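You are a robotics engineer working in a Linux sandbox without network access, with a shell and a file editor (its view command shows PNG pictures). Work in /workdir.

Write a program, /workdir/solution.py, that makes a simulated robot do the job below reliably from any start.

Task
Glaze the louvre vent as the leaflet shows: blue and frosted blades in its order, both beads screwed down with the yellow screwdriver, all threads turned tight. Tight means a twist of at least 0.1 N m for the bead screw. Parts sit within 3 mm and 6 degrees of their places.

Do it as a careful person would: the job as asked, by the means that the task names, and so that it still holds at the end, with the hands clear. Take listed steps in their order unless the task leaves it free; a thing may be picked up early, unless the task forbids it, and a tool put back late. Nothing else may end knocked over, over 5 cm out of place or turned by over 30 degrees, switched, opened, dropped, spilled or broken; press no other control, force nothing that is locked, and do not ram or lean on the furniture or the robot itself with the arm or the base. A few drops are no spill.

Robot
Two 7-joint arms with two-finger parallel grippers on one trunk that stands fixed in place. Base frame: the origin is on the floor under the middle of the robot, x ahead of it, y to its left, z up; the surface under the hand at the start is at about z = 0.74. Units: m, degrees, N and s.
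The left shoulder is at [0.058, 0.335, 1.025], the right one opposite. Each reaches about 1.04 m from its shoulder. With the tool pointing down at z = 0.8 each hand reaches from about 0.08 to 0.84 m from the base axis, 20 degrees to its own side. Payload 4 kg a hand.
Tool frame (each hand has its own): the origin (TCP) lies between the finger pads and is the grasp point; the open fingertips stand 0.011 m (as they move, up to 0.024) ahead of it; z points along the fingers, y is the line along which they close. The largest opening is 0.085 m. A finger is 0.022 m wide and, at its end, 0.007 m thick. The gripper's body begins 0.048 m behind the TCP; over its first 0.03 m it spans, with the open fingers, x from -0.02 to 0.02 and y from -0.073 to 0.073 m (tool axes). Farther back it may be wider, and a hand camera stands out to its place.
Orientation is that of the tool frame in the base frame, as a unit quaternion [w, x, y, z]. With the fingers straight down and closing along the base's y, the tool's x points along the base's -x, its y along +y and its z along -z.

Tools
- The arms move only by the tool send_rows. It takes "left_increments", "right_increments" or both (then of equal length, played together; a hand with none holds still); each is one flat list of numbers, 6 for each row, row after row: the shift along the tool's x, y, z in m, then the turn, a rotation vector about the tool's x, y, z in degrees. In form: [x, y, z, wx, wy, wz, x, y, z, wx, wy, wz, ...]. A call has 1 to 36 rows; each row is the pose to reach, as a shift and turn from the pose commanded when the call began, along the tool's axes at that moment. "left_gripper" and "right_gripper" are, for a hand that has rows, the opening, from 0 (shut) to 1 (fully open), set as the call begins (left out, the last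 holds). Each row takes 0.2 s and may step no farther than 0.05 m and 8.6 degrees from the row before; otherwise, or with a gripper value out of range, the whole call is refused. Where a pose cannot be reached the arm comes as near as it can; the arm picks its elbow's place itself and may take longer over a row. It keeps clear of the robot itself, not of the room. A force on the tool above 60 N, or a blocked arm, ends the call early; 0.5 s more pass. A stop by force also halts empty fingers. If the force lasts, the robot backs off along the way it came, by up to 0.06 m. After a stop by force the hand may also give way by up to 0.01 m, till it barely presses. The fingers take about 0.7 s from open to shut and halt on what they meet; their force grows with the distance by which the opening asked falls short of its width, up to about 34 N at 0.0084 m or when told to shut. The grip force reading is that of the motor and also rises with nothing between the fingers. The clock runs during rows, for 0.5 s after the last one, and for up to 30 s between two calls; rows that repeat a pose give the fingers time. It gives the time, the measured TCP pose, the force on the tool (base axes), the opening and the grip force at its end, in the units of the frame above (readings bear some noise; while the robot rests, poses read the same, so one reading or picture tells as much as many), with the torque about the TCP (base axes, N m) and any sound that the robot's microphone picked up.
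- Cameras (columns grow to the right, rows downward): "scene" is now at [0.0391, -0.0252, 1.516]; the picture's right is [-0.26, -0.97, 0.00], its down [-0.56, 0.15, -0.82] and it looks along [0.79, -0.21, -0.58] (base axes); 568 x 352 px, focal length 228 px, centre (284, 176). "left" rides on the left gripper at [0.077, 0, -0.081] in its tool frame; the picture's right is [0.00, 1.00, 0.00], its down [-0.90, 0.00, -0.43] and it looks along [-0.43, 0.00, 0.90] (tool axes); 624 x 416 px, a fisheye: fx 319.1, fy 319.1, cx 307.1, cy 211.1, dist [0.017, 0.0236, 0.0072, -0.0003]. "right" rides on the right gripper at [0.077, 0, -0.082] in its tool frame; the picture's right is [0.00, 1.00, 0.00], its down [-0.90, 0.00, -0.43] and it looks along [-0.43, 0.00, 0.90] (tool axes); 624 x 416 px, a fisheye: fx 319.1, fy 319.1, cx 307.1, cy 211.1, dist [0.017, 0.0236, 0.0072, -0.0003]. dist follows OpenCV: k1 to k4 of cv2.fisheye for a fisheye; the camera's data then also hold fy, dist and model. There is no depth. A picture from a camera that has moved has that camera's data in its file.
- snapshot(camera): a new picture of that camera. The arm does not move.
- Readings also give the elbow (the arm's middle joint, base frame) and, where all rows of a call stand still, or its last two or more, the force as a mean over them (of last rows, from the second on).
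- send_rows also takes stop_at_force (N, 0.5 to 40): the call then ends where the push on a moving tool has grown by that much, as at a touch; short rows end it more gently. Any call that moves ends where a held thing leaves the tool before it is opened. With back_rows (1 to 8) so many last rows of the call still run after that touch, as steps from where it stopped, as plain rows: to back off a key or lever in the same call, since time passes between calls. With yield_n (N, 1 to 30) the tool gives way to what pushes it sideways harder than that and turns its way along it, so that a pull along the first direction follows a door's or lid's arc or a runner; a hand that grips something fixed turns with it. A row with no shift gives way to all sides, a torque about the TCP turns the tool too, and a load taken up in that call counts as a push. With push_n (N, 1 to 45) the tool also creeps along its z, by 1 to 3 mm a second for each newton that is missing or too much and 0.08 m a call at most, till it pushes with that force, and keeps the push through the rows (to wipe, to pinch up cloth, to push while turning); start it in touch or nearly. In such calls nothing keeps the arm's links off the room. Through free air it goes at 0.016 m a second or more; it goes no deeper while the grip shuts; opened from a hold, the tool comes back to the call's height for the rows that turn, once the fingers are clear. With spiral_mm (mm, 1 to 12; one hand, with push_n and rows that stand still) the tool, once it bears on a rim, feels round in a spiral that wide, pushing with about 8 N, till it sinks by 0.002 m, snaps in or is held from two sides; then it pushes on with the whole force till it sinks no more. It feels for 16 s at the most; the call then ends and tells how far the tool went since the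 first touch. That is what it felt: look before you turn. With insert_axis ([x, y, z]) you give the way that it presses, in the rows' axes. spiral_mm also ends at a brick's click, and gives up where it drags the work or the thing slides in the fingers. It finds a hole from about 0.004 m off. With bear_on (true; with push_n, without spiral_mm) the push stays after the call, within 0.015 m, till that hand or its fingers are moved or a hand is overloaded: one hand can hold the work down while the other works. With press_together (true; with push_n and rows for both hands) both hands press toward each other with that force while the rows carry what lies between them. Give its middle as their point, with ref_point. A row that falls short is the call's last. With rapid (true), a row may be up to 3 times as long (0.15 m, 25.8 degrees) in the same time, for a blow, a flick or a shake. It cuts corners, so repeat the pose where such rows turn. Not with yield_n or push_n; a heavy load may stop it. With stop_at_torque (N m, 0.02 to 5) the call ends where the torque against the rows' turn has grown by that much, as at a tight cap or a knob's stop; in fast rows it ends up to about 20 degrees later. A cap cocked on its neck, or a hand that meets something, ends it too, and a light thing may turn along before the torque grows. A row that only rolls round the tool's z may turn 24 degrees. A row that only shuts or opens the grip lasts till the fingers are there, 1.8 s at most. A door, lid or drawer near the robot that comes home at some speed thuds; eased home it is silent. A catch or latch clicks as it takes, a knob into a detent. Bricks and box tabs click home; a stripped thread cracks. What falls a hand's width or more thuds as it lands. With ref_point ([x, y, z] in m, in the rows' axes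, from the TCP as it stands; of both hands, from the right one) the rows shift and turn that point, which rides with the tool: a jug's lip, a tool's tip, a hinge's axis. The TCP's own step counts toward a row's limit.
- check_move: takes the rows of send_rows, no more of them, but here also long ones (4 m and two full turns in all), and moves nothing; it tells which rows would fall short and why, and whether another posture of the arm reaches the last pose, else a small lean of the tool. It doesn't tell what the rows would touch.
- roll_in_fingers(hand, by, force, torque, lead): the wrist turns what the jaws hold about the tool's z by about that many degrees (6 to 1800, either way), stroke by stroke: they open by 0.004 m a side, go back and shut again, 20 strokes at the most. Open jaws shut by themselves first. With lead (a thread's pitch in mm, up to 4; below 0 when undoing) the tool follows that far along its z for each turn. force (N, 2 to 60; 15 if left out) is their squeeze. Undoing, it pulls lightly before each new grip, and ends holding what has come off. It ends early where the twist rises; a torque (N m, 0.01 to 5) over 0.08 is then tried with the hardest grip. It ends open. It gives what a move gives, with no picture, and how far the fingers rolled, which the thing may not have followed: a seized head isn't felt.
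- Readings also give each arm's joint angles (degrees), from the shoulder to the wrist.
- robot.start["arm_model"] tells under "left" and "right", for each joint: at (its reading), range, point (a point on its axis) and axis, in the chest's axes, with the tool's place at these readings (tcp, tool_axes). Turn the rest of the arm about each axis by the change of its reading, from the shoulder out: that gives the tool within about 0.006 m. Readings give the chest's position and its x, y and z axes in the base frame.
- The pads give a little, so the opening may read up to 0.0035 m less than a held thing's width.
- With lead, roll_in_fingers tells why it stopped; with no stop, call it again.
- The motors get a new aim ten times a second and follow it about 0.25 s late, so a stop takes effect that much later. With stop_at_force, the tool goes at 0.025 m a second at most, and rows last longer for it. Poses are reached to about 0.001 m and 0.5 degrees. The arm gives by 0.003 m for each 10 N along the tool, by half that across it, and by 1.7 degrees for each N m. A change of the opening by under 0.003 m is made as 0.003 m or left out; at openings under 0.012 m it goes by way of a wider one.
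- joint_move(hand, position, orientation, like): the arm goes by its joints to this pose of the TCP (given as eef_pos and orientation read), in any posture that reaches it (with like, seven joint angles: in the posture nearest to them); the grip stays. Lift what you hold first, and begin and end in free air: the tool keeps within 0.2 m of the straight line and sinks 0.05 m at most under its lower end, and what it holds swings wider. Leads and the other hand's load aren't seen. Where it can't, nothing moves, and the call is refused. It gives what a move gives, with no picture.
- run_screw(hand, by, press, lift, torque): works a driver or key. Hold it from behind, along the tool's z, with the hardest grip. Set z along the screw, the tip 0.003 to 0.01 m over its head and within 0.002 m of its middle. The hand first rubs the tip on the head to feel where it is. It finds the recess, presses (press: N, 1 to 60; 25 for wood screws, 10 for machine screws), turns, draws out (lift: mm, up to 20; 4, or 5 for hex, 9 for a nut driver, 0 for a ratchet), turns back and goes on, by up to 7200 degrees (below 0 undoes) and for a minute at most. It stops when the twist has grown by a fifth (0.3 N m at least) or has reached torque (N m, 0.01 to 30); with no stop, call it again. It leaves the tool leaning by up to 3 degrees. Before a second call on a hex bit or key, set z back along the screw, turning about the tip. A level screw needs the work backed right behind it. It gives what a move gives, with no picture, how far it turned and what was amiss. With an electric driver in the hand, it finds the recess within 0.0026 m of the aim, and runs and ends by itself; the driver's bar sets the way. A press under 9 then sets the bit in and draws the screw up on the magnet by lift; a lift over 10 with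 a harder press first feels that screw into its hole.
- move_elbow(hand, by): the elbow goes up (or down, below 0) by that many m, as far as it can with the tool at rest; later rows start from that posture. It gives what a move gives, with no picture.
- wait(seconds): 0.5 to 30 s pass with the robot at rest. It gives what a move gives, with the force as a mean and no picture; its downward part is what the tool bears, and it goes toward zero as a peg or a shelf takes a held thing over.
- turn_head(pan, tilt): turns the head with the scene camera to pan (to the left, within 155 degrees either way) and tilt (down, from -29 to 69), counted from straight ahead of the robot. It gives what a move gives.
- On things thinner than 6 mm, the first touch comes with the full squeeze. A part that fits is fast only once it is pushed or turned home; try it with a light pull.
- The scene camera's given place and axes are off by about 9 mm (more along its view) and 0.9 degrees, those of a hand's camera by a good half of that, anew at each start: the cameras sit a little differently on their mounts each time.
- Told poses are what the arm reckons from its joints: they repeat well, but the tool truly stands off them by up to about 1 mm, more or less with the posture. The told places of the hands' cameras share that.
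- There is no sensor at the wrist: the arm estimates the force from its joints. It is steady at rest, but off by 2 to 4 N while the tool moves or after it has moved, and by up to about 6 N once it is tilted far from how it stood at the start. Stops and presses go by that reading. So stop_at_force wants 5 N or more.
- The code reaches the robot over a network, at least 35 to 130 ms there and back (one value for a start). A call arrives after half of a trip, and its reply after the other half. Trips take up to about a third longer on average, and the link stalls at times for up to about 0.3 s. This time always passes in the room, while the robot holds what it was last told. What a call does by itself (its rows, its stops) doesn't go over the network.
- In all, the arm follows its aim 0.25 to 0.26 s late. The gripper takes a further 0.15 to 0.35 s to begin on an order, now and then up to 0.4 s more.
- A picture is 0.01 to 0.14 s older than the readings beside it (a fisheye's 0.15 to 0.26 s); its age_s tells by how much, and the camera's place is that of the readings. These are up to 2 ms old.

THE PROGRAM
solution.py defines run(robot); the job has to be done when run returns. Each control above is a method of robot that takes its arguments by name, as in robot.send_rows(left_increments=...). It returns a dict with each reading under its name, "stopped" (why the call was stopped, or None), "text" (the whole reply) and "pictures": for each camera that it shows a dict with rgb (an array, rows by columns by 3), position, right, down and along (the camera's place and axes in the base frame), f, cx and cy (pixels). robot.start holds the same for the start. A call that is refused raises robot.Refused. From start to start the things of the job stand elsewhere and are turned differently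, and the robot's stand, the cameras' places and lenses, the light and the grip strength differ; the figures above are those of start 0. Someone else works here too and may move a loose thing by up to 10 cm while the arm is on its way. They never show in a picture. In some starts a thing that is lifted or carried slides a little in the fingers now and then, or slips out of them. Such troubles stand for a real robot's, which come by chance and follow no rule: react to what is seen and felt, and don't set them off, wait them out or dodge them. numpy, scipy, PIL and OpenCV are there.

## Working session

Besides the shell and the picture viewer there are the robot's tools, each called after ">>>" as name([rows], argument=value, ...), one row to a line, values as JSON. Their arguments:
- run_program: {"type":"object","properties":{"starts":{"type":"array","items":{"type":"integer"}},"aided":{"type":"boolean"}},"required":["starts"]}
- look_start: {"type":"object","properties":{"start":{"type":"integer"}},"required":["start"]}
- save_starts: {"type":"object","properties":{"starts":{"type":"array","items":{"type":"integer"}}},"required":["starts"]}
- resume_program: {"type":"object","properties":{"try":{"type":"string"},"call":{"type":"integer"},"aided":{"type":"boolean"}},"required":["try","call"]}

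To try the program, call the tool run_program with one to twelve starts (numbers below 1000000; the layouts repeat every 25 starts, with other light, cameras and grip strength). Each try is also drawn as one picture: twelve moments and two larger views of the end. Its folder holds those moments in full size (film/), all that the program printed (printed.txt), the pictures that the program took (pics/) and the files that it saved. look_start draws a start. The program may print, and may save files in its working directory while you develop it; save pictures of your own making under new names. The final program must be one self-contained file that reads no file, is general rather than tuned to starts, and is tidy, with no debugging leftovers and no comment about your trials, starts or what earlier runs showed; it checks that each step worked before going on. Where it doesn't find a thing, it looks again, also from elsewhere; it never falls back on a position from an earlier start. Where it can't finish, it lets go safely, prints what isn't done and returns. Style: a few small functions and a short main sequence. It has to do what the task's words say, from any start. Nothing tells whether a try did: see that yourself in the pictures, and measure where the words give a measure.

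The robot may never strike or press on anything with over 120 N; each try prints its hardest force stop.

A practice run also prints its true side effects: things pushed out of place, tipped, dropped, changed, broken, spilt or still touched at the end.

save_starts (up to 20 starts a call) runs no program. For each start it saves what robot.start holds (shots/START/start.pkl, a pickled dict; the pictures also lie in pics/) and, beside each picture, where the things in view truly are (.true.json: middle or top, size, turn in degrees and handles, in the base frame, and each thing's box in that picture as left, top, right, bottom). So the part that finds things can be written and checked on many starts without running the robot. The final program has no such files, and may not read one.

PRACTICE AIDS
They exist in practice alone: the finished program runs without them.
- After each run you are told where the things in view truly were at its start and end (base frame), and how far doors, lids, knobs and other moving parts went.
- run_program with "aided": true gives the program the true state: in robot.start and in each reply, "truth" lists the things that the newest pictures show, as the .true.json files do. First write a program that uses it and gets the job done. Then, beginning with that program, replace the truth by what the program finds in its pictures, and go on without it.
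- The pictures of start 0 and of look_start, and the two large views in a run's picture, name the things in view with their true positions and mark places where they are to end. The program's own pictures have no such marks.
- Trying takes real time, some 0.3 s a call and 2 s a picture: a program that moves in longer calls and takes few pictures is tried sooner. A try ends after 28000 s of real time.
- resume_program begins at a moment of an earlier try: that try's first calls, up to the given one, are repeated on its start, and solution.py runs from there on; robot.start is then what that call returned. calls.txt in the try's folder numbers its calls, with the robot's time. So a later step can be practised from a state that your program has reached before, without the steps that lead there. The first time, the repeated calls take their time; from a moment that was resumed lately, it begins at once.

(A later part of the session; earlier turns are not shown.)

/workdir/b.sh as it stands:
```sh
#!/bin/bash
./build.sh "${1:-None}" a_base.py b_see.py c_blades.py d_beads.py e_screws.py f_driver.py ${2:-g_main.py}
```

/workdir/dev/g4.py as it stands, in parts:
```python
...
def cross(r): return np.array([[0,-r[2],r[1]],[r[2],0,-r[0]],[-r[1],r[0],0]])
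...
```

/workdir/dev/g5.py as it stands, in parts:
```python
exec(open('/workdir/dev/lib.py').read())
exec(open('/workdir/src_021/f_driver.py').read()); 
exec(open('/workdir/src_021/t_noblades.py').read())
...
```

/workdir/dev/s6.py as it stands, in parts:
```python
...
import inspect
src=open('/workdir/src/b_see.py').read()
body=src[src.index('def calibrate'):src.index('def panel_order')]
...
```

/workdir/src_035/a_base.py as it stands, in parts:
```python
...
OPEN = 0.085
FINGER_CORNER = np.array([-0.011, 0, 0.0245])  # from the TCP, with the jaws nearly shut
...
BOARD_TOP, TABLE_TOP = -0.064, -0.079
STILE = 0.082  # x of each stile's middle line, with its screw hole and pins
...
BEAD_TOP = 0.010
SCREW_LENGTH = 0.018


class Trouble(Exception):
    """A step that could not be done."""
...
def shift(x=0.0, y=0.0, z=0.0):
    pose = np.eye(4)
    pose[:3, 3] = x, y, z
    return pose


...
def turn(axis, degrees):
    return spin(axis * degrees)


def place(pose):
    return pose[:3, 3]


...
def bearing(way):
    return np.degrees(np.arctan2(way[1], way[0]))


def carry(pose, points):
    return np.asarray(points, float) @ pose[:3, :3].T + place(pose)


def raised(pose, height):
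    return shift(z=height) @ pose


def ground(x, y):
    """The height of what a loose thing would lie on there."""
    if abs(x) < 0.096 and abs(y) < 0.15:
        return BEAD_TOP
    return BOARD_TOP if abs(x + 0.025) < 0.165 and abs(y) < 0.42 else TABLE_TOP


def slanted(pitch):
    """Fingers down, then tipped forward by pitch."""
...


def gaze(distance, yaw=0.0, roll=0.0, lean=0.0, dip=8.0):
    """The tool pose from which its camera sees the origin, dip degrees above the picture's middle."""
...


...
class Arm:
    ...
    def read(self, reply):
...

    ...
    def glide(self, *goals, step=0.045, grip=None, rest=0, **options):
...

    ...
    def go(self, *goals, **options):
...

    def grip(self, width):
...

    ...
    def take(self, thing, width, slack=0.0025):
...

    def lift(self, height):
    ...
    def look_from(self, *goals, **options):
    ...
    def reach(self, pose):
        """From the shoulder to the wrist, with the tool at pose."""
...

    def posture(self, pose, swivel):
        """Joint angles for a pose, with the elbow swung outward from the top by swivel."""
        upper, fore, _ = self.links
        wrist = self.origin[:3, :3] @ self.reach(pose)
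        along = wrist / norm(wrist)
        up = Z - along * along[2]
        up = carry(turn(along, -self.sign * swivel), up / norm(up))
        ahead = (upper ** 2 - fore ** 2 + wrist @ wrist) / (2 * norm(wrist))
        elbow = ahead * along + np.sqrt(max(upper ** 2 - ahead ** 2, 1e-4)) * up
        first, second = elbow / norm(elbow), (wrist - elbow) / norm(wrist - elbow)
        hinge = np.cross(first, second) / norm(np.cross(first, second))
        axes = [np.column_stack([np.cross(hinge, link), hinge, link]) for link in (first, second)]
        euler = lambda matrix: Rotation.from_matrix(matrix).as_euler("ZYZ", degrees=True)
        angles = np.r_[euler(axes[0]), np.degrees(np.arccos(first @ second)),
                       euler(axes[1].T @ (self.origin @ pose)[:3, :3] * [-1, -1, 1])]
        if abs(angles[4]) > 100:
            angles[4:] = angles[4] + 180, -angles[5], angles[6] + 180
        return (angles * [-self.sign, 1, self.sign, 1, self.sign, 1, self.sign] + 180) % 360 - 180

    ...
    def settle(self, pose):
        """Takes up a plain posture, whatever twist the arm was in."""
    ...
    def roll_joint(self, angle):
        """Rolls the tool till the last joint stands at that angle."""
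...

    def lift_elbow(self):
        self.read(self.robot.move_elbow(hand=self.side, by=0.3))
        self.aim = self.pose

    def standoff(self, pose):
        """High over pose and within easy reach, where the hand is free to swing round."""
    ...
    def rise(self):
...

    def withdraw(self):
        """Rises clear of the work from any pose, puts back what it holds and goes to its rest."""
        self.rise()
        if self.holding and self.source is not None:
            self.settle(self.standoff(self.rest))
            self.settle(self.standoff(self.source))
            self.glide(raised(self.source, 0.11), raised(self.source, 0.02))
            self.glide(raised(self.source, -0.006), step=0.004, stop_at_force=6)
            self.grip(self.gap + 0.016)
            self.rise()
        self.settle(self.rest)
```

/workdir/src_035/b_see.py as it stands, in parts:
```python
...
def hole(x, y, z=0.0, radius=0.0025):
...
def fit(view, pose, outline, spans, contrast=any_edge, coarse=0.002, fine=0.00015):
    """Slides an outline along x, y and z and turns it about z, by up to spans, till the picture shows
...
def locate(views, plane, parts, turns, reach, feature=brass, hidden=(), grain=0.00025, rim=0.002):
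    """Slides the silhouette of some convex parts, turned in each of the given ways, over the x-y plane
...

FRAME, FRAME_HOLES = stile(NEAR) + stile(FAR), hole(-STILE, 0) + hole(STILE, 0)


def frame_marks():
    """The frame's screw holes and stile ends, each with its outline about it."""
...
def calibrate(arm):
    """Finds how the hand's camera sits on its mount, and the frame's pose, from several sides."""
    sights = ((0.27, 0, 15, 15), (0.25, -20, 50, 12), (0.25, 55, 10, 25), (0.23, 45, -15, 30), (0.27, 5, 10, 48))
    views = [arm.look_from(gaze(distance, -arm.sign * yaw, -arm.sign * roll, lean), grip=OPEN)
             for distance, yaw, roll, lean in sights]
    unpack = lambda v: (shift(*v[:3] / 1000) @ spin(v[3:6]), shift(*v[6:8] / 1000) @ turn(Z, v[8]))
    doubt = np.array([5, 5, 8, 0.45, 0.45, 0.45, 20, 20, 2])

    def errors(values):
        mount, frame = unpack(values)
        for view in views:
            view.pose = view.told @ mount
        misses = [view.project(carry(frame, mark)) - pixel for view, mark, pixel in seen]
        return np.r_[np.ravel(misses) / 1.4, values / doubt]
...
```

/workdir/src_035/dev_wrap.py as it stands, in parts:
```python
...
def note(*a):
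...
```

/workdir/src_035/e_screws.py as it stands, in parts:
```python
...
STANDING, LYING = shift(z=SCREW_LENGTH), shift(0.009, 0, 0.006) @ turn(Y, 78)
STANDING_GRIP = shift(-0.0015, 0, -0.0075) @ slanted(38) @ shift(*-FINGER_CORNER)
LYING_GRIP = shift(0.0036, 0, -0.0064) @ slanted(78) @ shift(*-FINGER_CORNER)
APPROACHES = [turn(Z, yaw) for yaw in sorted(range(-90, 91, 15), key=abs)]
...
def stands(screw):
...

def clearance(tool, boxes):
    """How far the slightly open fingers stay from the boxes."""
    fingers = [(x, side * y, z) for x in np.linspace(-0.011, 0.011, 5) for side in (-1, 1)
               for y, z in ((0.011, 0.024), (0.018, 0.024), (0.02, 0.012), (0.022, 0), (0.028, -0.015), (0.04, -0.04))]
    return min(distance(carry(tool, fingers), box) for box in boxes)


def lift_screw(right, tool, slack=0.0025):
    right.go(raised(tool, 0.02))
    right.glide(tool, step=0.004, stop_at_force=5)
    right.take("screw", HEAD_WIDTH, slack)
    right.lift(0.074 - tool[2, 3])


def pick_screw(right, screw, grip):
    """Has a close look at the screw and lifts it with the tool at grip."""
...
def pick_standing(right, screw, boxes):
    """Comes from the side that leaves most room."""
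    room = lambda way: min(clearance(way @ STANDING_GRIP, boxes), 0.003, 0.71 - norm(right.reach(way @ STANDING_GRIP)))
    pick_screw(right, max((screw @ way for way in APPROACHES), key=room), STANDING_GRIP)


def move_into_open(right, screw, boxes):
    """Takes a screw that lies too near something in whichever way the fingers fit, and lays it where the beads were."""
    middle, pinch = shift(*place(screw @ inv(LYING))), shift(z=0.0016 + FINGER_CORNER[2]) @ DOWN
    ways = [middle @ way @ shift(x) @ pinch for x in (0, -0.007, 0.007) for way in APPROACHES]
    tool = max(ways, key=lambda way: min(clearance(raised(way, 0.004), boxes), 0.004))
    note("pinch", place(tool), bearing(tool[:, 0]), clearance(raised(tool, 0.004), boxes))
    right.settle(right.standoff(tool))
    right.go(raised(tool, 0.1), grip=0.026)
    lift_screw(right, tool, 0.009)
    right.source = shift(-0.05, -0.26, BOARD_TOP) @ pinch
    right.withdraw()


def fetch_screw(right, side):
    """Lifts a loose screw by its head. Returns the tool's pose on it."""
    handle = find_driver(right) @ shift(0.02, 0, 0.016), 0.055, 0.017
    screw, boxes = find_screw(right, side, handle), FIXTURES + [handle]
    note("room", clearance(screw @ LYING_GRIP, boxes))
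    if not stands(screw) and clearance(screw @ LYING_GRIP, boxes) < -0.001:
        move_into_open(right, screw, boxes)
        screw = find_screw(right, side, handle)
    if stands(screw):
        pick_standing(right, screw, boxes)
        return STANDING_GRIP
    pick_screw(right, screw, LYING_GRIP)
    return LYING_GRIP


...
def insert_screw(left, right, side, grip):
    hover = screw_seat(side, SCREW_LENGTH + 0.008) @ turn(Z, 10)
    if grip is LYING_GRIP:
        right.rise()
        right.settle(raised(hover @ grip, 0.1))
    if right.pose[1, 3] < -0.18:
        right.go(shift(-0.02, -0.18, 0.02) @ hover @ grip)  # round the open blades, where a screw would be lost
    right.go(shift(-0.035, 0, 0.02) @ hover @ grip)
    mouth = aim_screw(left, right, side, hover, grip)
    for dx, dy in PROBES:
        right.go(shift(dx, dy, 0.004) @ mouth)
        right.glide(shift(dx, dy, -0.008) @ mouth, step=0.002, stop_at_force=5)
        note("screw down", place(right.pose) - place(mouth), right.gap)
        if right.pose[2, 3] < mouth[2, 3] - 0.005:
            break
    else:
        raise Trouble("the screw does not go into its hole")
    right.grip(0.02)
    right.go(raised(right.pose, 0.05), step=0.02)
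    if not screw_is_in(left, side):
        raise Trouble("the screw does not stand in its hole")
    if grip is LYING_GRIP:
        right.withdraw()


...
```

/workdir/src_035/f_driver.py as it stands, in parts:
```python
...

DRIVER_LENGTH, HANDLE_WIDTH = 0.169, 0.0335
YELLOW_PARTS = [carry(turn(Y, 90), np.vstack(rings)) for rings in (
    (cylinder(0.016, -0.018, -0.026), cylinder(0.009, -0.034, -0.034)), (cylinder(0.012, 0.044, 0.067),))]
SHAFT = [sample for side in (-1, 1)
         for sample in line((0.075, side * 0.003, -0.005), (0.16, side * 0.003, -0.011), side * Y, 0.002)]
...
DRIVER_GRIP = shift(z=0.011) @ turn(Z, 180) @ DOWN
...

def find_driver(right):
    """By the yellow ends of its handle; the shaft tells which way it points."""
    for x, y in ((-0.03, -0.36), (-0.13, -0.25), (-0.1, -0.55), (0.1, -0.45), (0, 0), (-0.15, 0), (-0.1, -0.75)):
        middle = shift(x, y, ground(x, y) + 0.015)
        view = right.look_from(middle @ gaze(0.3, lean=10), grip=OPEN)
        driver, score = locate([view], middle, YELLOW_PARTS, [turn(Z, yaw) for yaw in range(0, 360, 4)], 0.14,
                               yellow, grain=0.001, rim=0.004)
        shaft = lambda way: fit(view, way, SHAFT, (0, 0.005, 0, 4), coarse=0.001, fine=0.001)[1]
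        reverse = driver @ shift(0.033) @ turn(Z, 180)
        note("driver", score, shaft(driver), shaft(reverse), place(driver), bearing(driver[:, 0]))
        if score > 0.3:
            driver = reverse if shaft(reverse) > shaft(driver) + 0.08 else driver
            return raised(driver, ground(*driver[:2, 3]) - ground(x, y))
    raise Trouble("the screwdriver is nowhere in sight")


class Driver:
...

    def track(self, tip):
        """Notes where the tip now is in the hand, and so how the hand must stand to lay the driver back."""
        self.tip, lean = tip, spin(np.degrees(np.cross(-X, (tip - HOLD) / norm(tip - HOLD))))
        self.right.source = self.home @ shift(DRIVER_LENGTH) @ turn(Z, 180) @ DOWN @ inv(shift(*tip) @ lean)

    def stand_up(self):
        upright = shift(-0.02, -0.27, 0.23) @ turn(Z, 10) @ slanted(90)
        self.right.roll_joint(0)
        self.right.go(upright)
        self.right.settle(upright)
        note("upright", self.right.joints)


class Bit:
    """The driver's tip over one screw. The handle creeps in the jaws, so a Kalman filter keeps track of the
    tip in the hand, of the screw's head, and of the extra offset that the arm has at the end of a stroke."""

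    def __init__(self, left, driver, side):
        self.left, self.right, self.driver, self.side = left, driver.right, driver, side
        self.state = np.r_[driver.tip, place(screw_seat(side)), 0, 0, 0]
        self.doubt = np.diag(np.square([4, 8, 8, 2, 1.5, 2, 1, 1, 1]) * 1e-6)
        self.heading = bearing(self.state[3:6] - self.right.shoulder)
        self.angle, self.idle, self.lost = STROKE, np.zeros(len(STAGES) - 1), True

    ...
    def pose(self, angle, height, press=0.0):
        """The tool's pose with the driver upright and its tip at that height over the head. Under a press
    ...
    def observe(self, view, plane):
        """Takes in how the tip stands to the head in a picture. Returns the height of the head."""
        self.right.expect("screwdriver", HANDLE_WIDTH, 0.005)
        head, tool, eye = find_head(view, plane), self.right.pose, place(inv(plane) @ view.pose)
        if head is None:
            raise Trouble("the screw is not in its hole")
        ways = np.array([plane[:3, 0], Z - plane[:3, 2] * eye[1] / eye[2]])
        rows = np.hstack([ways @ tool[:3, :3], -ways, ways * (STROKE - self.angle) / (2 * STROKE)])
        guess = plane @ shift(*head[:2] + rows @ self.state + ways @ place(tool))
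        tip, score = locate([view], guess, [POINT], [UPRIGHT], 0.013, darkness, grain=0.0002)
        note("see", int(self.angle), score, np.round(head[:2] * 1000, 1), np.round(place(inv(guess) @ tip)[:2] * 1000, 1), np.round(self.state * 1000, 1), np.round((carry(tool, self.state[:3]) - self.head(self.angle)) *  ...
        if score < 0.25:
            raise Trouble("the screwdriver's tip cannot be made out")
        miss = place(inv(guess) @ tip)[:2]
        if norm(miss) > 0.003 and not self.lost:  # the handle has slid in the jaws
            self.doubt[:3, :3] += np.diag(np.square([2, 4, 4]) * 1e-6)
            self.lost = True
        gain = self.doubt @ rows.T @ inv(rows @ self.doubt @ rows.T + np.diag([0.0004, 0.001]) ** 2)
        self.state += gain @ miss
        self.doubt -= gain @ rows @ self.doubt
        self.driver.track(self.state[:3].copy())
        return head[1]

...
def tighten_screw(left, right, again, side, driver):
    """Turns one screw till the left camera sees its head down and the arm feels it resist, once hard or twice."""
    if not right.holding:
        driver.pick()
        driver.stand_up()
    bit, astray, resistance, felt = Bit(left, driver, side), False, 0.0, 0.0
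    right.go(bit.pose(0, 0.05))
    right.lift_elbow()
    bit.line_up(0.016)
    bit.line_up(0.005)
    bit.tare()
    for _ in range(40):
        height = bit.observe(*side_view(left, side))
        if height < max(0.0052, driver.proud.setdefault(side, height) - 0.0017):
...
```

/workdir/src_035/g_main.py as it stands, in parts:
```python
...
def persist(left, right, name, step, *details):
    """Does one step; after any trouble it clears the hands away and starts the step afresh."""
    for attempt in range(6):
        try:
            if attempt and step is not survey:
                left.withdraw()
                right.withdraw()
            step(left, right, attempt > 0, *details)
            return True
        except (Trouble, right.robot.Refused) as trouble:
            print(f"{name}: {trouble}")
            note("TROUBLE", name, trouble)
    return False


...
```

```bash
cd /workdir && python - <<'EOF'
def sub(p, *pairs):
    p='src/'+p; s=open(p).read()
    for a,b in pairs:
        assert s.count(a)==1,(p,a,s.count(a))
        s=s.replace(a,b)
    open(p,'w').write(s)
sub('a_base.py',
 ('''    def posture(self, pose, swivel):''','''    def spare(self, pose):
        """How much reach is left when the tool is lifted from pose."""
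        return 0.725 - norm(self.reach(raised(pose, CARRY - pose[2, 3])))

    def posture(self, pose, swivel):'''),
 ('SCREW_LENGTH = 0.018\n','SCREW_LENGTH = 0.018\nCARRY = 0.074  # a height of the tool at which what it holds clears the frame\n'),
 ('''    def lift_elbow(self):''','''    def point_ahead(self, pose):
        """Turns the hand from pointing down to pose without a swing, so that what it holds stays low."""
        self.roll_joint(0)
        self.go(pose)
        self.settle(pose)

    def lift_elbow(self):'''),
 ('''    def withdraw(self):''','''    def put_down(self):
        self.glide(raised(self.source, 0.11), raised(self.source, 0.02))
        self.glide(raised(self.source, -0.006), step=0.004, stop_at_force=6)
        self.grip(self.gap + 0.016)
        self.rise()

    def withdraw(self):'''),
 ('''            self.glide(raised(self.source, 0.11), raised(self.source, 0.02))
            self.glide(raised(self.source, -0.006), step=0.004, stop_at_force=6)
            self.grip(self.gap + 0.016)
            self.rise()
''','''            self.put_down()
'''))
sub('b_see.py',
 ('''    sights = ((0.27, 0, 15, 15), (0.25, -20, 50, 12), (0.25, 55, 10, 25), (0.23, 45, -15, 30), (0.27, 5, 10, 48))
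    views = [arm.look_from(gaze(distance, -arm.sign * yaw, -arm.sign * roll, lean), grip=OPEN)
             for distance, yaw, roll, lean in sights]
''','''    views = []
    for distance, yaw, roll, lean in SIGHTS:
        views.append(arm.look_from(gaze(distance, -arm.sign * yaw, -arm.sign * roll, lean), grip=OPEN))
        arm.lift_elbow()
'''),
 ('''hole(-STILE, 0) + hole(STILE, 0)

''','''hole(-STILE, 0) + hole(STILE, 0)
SIGHTS = (0.27, 0, 15, 15), (0.25, -20, 50, 12), (0.27, 5, 10, 48), (0.23, 45, -15, 30), (0.25, 55, 10, 25)

'''))
sub('e_screws.py',
 ('right.lift(0.074 - tool[2, 3])','right.lift(CARRY - tool[2, 3])'),
 ('''    room = lambda way: min(clearance(way @ STANDING_GRIP, boxes), 0.003, 0.71 - norm(right.reach(way @ STANDING_GRIP)))
    pick_screw(right, max((screw @ way for way in APPROACHES), key=room), STANDING_GRIP)
''','''    ways = [screw @ way for way in APPROACHES]
    pick_screw(right, max(ways, key=lambda way: min(room(right, way @ STANDING_GRIP, boxes), 0.003)), STANDING_GRIP)
'''),
 ('''def clearance(tool, boxes):
    """How far the slightly open fingers stay from the boxes."""
''','''def room(right, tool, boxes):
    """How far the slightly open fingers stay from the boxes, or the arm from the end of its reach."""
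'''),
 ('''    return min(distance(carry(tool, fingers), box) for box in boxes)
''','''    return min(right.spare(tool), *(distance(carry(tool, fingers), box) for box in boxes))
'''),
 ('''    note("room", clearance(screw @ LYING_GRIP, boxes))
    if not stands(screw) and clearance(screw @ LYING_GRIP, boxes) < -0.001:
''','''    note("room", room(right, screw @ LYING_GRIP, boxes))
    if not stands(screw) and room(right, screw @ LYING_GRIP, boxes) < -0.001:
'''),
 ('''        right.rise()
        right.settle(raised(hover @ grip, 0.1))
''','''        right.point_ahead(shift(0.04, -0.3, 0.05) @ hover @ grip)
'''))
s=open('src/e_screws.py').read()
a=s[s.index('def move_into_open('):s.index('def fetch_screw(')]
b='''def move_into_open(right, screw, boxes):
    """Takes a screw that lies hemmed in or far out in whichever way the hand can, and lays it where the beads were."""
    middle = shift(*place(screw @ inv(LYING)))
    pinches = [shift(x, 0, 0.0016) @ slanted(lean) @ shift(*-FINGER_CORNER)
               for x, lean in ((-0.011, 0), (-0.004, 0), (-0.018, 0), (-0.005, 15), (-0.003, 30))]
    ways = [(middle @ way @ pinch, pinch) for pinch in pinches for way in APPROACHES]
    tool, pinch = max(ways, key=lambda way: min(room(right, raised(way[0], 0.004), boxes), 0.004))
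    note("pinch", place(tool), bearing(tool[:, 0]), tool[:3, 2], room(right, raised(tool, 0.004), boxes))
    right.settle(right.standoff(tool))
    right.go(raised(tool, 0.1), grip=0.026)
    lift_screw(right, tool, 0.009)
    right.source = shift(-0.05, -0.26, BOARD_TOP) @ pinch
    right.put_down()
    right.withdraw()


'''
open('src/e_screws.py','w').write(s.replace(a,b))
s=open('src/f_driver.py').read()
a=s[s.index('def find_driver('):s.index('    def track(')]
b='''def sight_driver(right, x, y):
    """Looks round that spot for the yellow ends of the handle; the shaft tells which way it points."""
    middle = shift(x, y, ground(x, y) + 0.015)
    view = right.look_from(middle @ gaze(0.3, lean=10), grip=OPEN)
    driver, score = locate([view], middle, YELLOW_PARTS, [turn(Z, yaw) for yaw in range(0, 360, 4)], 0.14,
                           yellow, grain=0.001, rim=0.004)
    shaft = lambda way: fit(view, way, SHAFT, (0, 0.005, 0, 4), coarse=0.001, fine=0.001)[1]
    reverse = driver @ shift(0.033) @ turn(Z, 180)
    note("driver", score, shaft(driver), shaft(reverse), place(driver), bearing(driver[:, 0]))
    return reverse if shaft(reverse) > shaft(driver) + 0.08 else driver, score


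def find_driver(right):
    for spot in ((-0.03, -0.36), (-0.13, -0.25), (-0.1, -0.55), (0.1, -0.45), (0.1, -0.2), (0, 0), (-0.15, 0),
                 (-0.1, -0.75)):
        driver, score = sight_driver(right, *spot)
        if score > 0.2 and norm(driver[:2, 3] - spot) > 0.06:
            driver, score = sight_driver(right, *driver[:2, 3])
        if score > 0.36:
            return driver
    raise Trouble("the screwdriver is nowhere in sight")


def grasp_driver(right, driver, grip):
    """Has a close look at the handle and shuts the jaws on it. Returns where it lies."""
    right.settle(right.standoff(driver @ grip))
    view = right.look_from(raised(driver @ grip, 0.09), grip=0.06)
    driver, score = locate([view], driver, YELLOW_PARTS, [turn(Z, yaw) for yaw in range(-6, 7)], 0.025,
                           yellow, grain=0.0005, rim=0.003)
    note("driver near", score, place(driver), bearing(driver[:, 0]), right.joints)
    if score < 0.25:
        raise Trouble("the screwdriver is no longer where it was")
    right.go(raised(driver @ grip, 0.035))
    right.glide(driver @ grip, step=0.005, stop_at_force=8)
    right.take("screwdriver", HANDLE_WIDTH, 0.005)
    return driver


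def bring_nearer(right, driver):
    """Takes a screwdriver that lies far out with the hand leaning, and lays it where the beads were."""
    tool = driver @ turn(Z, 180 * (driver[0, 0] > 0)) @ DRIVER_GRIP
    hinge = np.cross(right.reach(tool), Z)
    pivot = shift(*place(driver))
    ways = [pivot @ turn(hinge / norm(hinge), lean) @ inv(pivot) @ tool for lean in (10, 20, 30, 40)]
    tool = next((way for way in ways if right.spare(way) > 0), ways[-1])
    driver = grasp_driver(right, driver, inv(driver) @ tool)
    right.source = shift(*np.subtract((-0.04, -0.31, BOARD_TOP + 0.015), carry(driver, 0.05 * X))) @ right.pose
    right.lift(0.08)
    right.put_down()
    right.withdraw()


class Driver:
    """The screwdriver in the right hand."""

    def __init__(self, right):
        self.right, self.home, self.tip = right, None, None
        self.proud = {}  # how high each screw's head stood before it was turned

    def pick(self):
        """Takes the handle from above. The place where it is first taken is its home."""
        right, driver = self.right, find_driver(self.right)
        if right.spare(driver @ DRIVER_GRIP) < 0:
            bring_nearer(right, driver)
            driver = find_driver(right)
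        driver = grasp_driver(right, driver, DRIVER_GRIP)
        self.home = driver if self.home is None else self.home
        self.track(np.array([-DRIVER_LENGTH, 0, 0.023]))
        right.lift(0.08)

'''
s=s.replace(a,b)
a=s[s.index('\n    def stand_up('):s.index('\n\nclass Bit')]
s=s.replace(a,'')
open('src/f_driver.py','w').write(s)
sub('f_driver.py',
 ('DRIVER_LENGTH, HANDLE_WIDTH = 0.169, 0.0335','DRIVER_LENGTH, HANDLE_WIDTH = 0.169, 0.0315'),
 ('''        driver.stand_up()
''','''        right.point_ahead(shift(-0.02, -0.33, 0.23) @ turn(Z, 10) @ slanted(90))
        note("upright", right.joints)
'''),
 ('''HANDLE_WIDTH, 0.005)
        head, tool''','''HANDLE_WIDTH, 0.006)
        if self.state[0] > 0.032 - DRIVER_LENGTH:
            raise Trouble("the handle has crept too far through the jaws")
        head, tool'''))
sub('g_main.py',('range(6):\n        try','range(8):\n        try'))
EOF
python final.py; cat src/t_survey.py; sed -n '/^class Driver/,/^class Bit/p' src/f_driver.py
```

```text
used once: ['run']
1268 lines
def run(robot):
    left, right = Arm(robot, "left"), Arm(robot, "right")
    left.settle(shift(0.56, 0.2, 1.04) @ slanted(30), -35); note(left.joints)
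    right.settle(shift(0.56, -0.22, 1.06) @ slanted(35), 30); note(right.joints)
    frame = find_frame(right)
    frame = calibrate(right, frame)
    read_leaflet(right, frame)
    right.look_from(frame @ shift(-0.06, -0.31, BOARD_TOP) @ gaze(0.3, lean=5))
    right.look_from(frame @ shift(-0.15, -0.33, BOARD_TOP) @ gaze(0.2, lean=0))
    right.go(frame @ shift(-0.15, -0.3, 0.2) @ slanted(30))
    calibrate(left, frame)
    left.look_from(frame @ shift(-0.025, 0.3, 0) @ gaze(0.25, lean=0))
    note(left.joints, right.joints)
class Driver:
    """The screwdriver in the right hand."""

    def __init__(self, right):
        self.right, self.home, self.tip = right, None, None
        self.proud = {}  # how high each screw's head stood before it was turned

    def pick(self):
        """Takes the handle from above. The place where it is first taken is its home."""
        right, driver = self.right, find_driver(self.right)
        if right.spare(driver @ DRIVER_GRIP) < 0:
            bring_nearer(right, driver)
            driver = find_driver(right)
        driver = grasp_driver(right, driver, DRIVER_GRIP)
        self.home = driver if self.home is None else self.home
        self.track(np.array([-DRIVER_LENGTH, 0, 0.023]))
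        right.lift(0.08)

    def track(self, tip):
        """Notes where the tip now is in the hand, and so how the hand must stand to lay the driver back."""
        self.tip, lean = tip, spin(np.degrees(np.cross(-X, (tip - HOLD) / norm(tip - HOLD))))
        self.right.source = self.home @ shift(DRIVER_LENGTH) @ turn(Z, 180) @ DOWN @ inv(shift(*tip) @ lean)


class Bit:
```

```bash
cd /workdir; ls; cat b.sh; cat final.py; wc -l src/*.py solution.py
```

```text
__pycache__
b.sh
build.sh
dev
final.py
notes.txt
pics
runs
shots
solution.py
src
src_021
src_022
src_027
src_028
src_029
src_033
src_035
start0
tab.py
#!/bin/bash
./build.sh "${1:-None}" a_base.py b_see.py c_blades.py d_beads.py e_screws.py f_driver.py ${2:-g_main.py}
"""Builds the self-contained solution.py from src, without the development notes."""
import ast, re
text = "".join(open(f"/workdir/src/{n}.py").read() for n in "a_base b_see c_blades d_beads e_screws f_driver g_main".split())
text = "".join(l for l in text.splitlines(True) if not l.lstrip().startswith("note(")).rstrip() + "\n"
assert "note(" not in text
tree = ast.parse(text)
assert max(map(len, text.splitlines())) <= 120, [l for l in text.splitlines() if len(l) > 120]
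for f in ast.walk(tree):
    if isinstance(f, ast.FunctionDef):
        st = {n.id for n in ast.walk(f) if isinstance(n, ast.Name) and isinstance(n.ctx, ast.Store)}
        ld = {n.id for n in ast.walk(f) if isinstance(n, ast.Name) and isinstance(n.ctx, ast.Load)}
        if st - ld - {"_"}: print("unused in", f.name, st - ld - {"_"})
names = [n.name for n in ast.walk(tree) if isinstance(n, (ast.FunctionDef, ast.ClassDef))]
names += [n.id for s in tree.body if isinstance(s, ast.Assign) for t in s.targets for n in ast.walk(t) if isinstance(n, ast.Name)]
print("used once:", [n for n in names if len(re.findall(rf"\b{n}\b", text)) < 2])
open("/workdir/solution.py", "w").write(text)
print(len(text.splitlines()), "lines")
   293 src/a_base.py
   255 src/b_see.py
   110 src/c_blades.py
   114 src/d_beads.py
    47 src/dev_wrap.py
   229 src/e_screws.py
   247 src/f_driver.py
    58 src/g_main.py
    47 src/t_flip.py
    21 src/t_main.py
    48 src/t_noblades.py
    13 src/t_survey.py
  1268 solution.py
  2750 total
```

```bash
cd /workdir; cat src/a_base.py
```

```text
"""Glazes the louvre vent: six blades in the leaflet's order, two beads and two screws.

Poses are 4 x 4 matrices, in m and degrees. The job's own axes sit at the middle of the louvre
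frame, on top of its stiles: x away from the robot, y to its left, z up.
"""
import itertools

import cv2
import numpy as np
from numpy.linalg import inv, norm
from scipy.optimize import least_squares
from scipy.spatial.transform import Rotation

X, Y, Z = np.eye(3)
DOWN = np.diag([1.0, -1.0, -1.0, 1.0])  # fingers down, camera on the far side
OPEN = 0.085
FINGER_CORNER = np.array([-0.011, 0, 0.0245])  # from the TCP, with the jaws nearly shut

# The kit, in the job's axes.
BOARD_TOP, TABLE_TOP = -0.064, -0.079
STILE = 0.082  # x of each stile's middle line, with its screw hole and pins
FAR, NEAR = 1, -1  # the sides of the frame
SIDES = {FAR: "far", NEAR: "near"}
BEAD_TOP = 0.010
SCREW_LENGTH = 0.018
CARRY = 0.074  # a height of the tool at which what it holds clears the frame


class Trouble(Exception):
    """A step that could not be done."""


# ---------------------------------------------------------------- poses

def shift(x=0.0, y=0.0, z=0.0):
    pose = np.eye(4)
    pose[:3, 3] = x, y, z
    return pose


def spin(rotvec):
    pose = np.eye(4)
    pose[:3, :3] = Rotation.from_rotvec(rotvec, degrees=True).as_matrix()
    return pose


def turn(axis, degrees):
    return spin(axis * degrees)


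def place(pose):
    return pose[:3, 3]


def rotvec(pose):
    return Rotation.from_matrix(pose[:3, :3]).as_rotvec(degrees=True)


def bearing(way):
    return np.degrees(np.arctan2(way[1], way[0]))


def carry(pose, points):
    return np.asarray(points, float) @ pose[:3, :3].T + place(pose)


def raised(pose, height):
    return shift(z=height) @ pose


def ground(x, y):
    """The height of what a loose thing would lie on there."""
    if abs(x) < 0.096 and abs(y) < 0.15:
        return BEAD_TOP
    return BOARD_TOP if abs(x + 0.025) < 0.165 and abs(y) < 0.42 else TABLE_TOP


def slanted(pitch):
    """Fingers down, then tipped forward by pitch."""
    return turn(Y, -pitch) @ DOWN


def gaze(distance, yaw=0.0, roll=0.0, lean=0.0, dip=8.0):
    """The tool pose from which its camera sees the origin, dip degrees above the picture's middle."""
    camera = turn(Z, yaw) @ turn(X, roll) @ slanted(lean) @ shift(z=-distance) @ turn(Y, -dip)
    return camera @ turn(Y, 25.5) @ shift(-0.077, 0, 0.082)


def between(start, goal, step, swing):
    """Evenly spaced poses after start, up to goal."""
    way, twist = place(goal) - place(start), rotvec(inv(start) @ goal)
    count = int(max(norm(way) / step, norm(twist) / swing)) + 1
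    return [shift(*way * k / count) @ start @ spin(twist * k / count) for k in range(1, count + 1)]


# ---------------------------------------------------------------- arms

BENCH = shift(0.72, 0, 0.74 - TABLE_TOP)  # where the search for the frame begins, in the base frame


class Arm:
    """One arm with its camera. It counts poses from origin, which becomes the job's axes."""

    def __init__(self, robot, side):
        self.robot, self.side = robot, side
        self.sign = 1 if side == "left" else -1
        self.origin = np.eye(4)
        self.mount = np.eye(4)  # the camera's true pose in the axes of its told one
        model = robot.start["arm_model"][side]
        joints = np.array(model["point"])
        self.shoulder = joints[1] + robot.start["chest position"]
        self.links = norm(np.diff([*joints[1::2], model["tcp"]], axis=0), axis=1)
        self.read(robot.start)
        self.aim, self.opening, self.source = self.pose, OPEN, None
        self.rebase(BENCH)
        self.rest = shift(-0.08, 0.3 * self.sign, 0.16) @ slanted(18)

    def read(self, reply):
        get = lambda name: np.array(reply[f"{self.side}_{name}"])
        w, *xyz = get("orientation")
        self.pose = inv(self.origin) @ shift(*get("eef_pos")) @ spin(Rotation.from_quat([*xyz, w]).as_rotvec(True))
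        self.gap, self.torque, self.joints = float(get("finger_gap")), get("torque"), get("joint angles")
        return reply

    def rebase(self, frame):
        self.origin, self.shoulder = self.origin @ frame, carry(inv(frame), self.shoulder)
        self.pose, self.aim = inv(frame) @ self.pose, inv(frame) @ self.aim

    def send(self, poses, grip=None, **options):
        """Plays the poses on from the last aim. Returns why the call was stopped, if it was."""
        if grip is not None:
            self.opening, options[f"{self.side}_gripper"] = grip, grip / OPEN
        for first in range(0, len(poses), 36):
            steps = [inv(self.aim) @ pose for pose in poses[first:first + 36]]
            options[f"{self.side}_increments"] = [float(v) for s in steps for v in (*place(s), *rotvec(s))]
            stopped = self.read(self.robot.send_rows(**options))["stopped"]
            self.aim = self.pose if stopped else self.aim @ steps[-1]
            if stopped:
                return stopped

    def glide(self, *goals, step=0.045, grip=None, rest=0, **options):
        poses = [self.aim]
        for goal in goals:
            poses += between(poses[-1], goal, step, 8.4)
        return self.send(poses[1:] + poses[-1:] * rest, grip, **options)

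    def approach(self, *goals, **options):
        """Moves through free air, as near to the last goal as the arm can come. Returns whether it arrived."""
        for _ in range(3):
            self.aim = self.pose
            stopped = self.glide(*goals, **options)
            if stopped:
                raise Trouble(stopped)
            miss, goals = inv(self.pose) @ goals[-1], goals[-1:]
            if norm(place(miss)) < 0.005 and norm(rotvec(miss)) < 2.5:
                return True
            note("MISS", self.side, place(miss), rotvec(miss), self.joints)
        return False

    def go(self, *goals, **options):
        if not self.approach(*goals, **options):
            raise Trouble(f"the {self.side} hand cannot reach its place")

    def grip(self, width):
        self.send([self.aim], width)

    @property
    def holding(self):
        return self.opening == 0 and self.gap > 0.002

    def expect(self, thing, width, slack=0.0025):
        """Makes sure that the shut jaws hold something of that width."""
        if abs(self.gap - width) > slack:
            note("GAP", self.gap)
            raise Trouble(f"the {self.side} hand does not hold the {thing}")

    def take(self, thing, width, slack=0.0025):
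        self.source = self.aim
        self.grip(0)
        self.expect(thing, width, slack)

    def lift(self, height):
        self.go(raised(self.pose, height), step=0.025)

    def look(self):
        picture = self.robot.snapshot(camera=self.side)["pictures"][self.side]
        return View(picture, self.origin, self.mount)

    def look_from(self, *goals, **options):
        self.approach(*goals, rest=3, **options)
        return self.look()

    def reach(self, pose):
        """From the shoulder to the wrist, with the tool at pose."""
        return carry(pose, [0, 0, -self.links[2]]) - self.shoulder

    def spare(self, pose):
        """How much reach is left when the tool is lifted from pose."""
        return 0.725 - norm(self.reach(raised(pose, CARRY - pose[2, 3])))

    def posture(self, pose, swivel):
        """Joint angles for a pose, with the elbow swung outward from the top by swivel."""
        upper, fore, _ = self.links
        wrist = self.origin[:3, :3] @ self.reach(pose)
        along = wrist / norm(wrist)
        up = Z - along * along[2]
        up = carry(turn(along, -self.sign * swivel), up / norm(up))
        ahead = (upper ** 2 - fore ** 2 + wrist @ wrist) / (2 * norm(wrist))
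        elbow = ahead * along + np.sqrt(max(upper ** 2 - ahead ** 2, 1e-4)) * up
        first, second = elbow / norm(elbow), (wrist - elbow) / norm(wrist - elbow)
        hinge = np.cross(first, second) / norm(np.cross(first, second))
        axes = [np.column_stack([np.cross(hinge, link), hinge, link]) for link in (first, second)]
        euler = lambda matrix: Rotation.from_matrix(matrix).as_euler("ZYZ", degrees=True)
        angles = np.r_[euler(axes[0]), np.degrees(np.arccos(first @ second)),
                       euler(axes[1].T @ (self.origin @ pose)[:3, :3] * [-1, -1, 1])]
        if abs(angles[4]) > 100:
            angles[4:] = angles[4] + 180, -angles[5], angles[6] + 180
        return (angles * [-self.sign, 1, self.sign, 1, self.sign, 1, self.sign] + 180) % 360 - 180

    def plain(self, pose):
        """Both elbows lean right, away from the wall, unless the last joint would then be near its stop."""
        postures = [self.posture(pose, -self.sign * swivel) for swivel in (30, 15, 45, 0, 60, -15, -30)]
        return min(postures, key=lambda angles: max(abs(angles[6]), 160))

    def jump(self, pose):
        """Goes to pose by the joints. Returns whether the robot found a way."""
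        goal = self.origin @ pose
        x, y, z, w = Rotation.from_matrix(goal[:3, :3]).as_quat().tolist()
        try:
            reply = self.read(self.robot.joint_move(hand=self.side, position=place(goal).tolist(),
                                                    orientation=[w, x, y, z], like=self.plain(pose).tolist()))
        except self.robot.Refused:
            return False
        self.aim = self.pose
        if reply["stopped"]:
            raise Trouble(reply["stopped"])
        return True

    def settle(self, pose):
        """Takes up a plain posture, whatever twist the arm was in."""
        if self.jump(pose):
            return
        if self.joints[5] < 0:  # a wrist that is bent back is first brought in line with the arm
            self.go(shift(*place(self.pose)) @ turn(Z, bearing(self.reach(self.pose))) @ slanted(80))
            if self.jump(pose):
                return
        self.roll_joint(self.plain(pose)[6])
        self.go(pose)

    def roll_joint(self, angle):
        """Rolls the tool till the last joint stands at that angle."""
        roll = self.sign * (angle - self.joints[6])
        self.go(self.pose @ turn(Z, roll / 2), self.pose @ turn(Z, roll))

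    def point_ahead(self, pose):
        """Turns the hand from pointing down to pose without a swing, so that what it holds stays low."""
        self.roll_joint(0)
        self.go(pose)
        self.settle(pose)

    def lift_elbow(self):
        self.read(self.robot.move_elbow(hand=self.side, by=0.3))
        self.aim = self.pose

    def standoff(self, pose):
        """High over pose and within easy reach, where the hand is free to swing round."""
        out = self.reach(pose) * [1, 1, 0]
        return shift(*Z * (0.25 - pose[2, 3]) - out * max(0, 1 - 0.5 / norm(out))) @ pose

    def rise(self):
        self.aim = self.pose
        self.glide(raised(self.pose, max(0.03, 0.11 - self.pose[2, 3])), self.standoff(self.pose), step=0.03)

    def park(self):
        self.go(self.rest)
        self.settle(self.rest)

    def put_down(self):
        self.glide(raised(self.source, 0.11), raised(self.source, 0.02))
        self.glide(raised(self.source, -0.006), step=0.004, stop_at_force=6)
        self.grip(self.gap + 0.016)
        self.rise()

    def withdraw(self):
        """Rises clear of the work from any pose, puts back what it holds and goes to its rest."""
        self.rise()
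        if self.holding and self.source is not None:
            self.settle(self.standoff(self.rest))
            self.settle(self.standoff(self.source))
            self.put_down()
        self.settle(self.rest)
```

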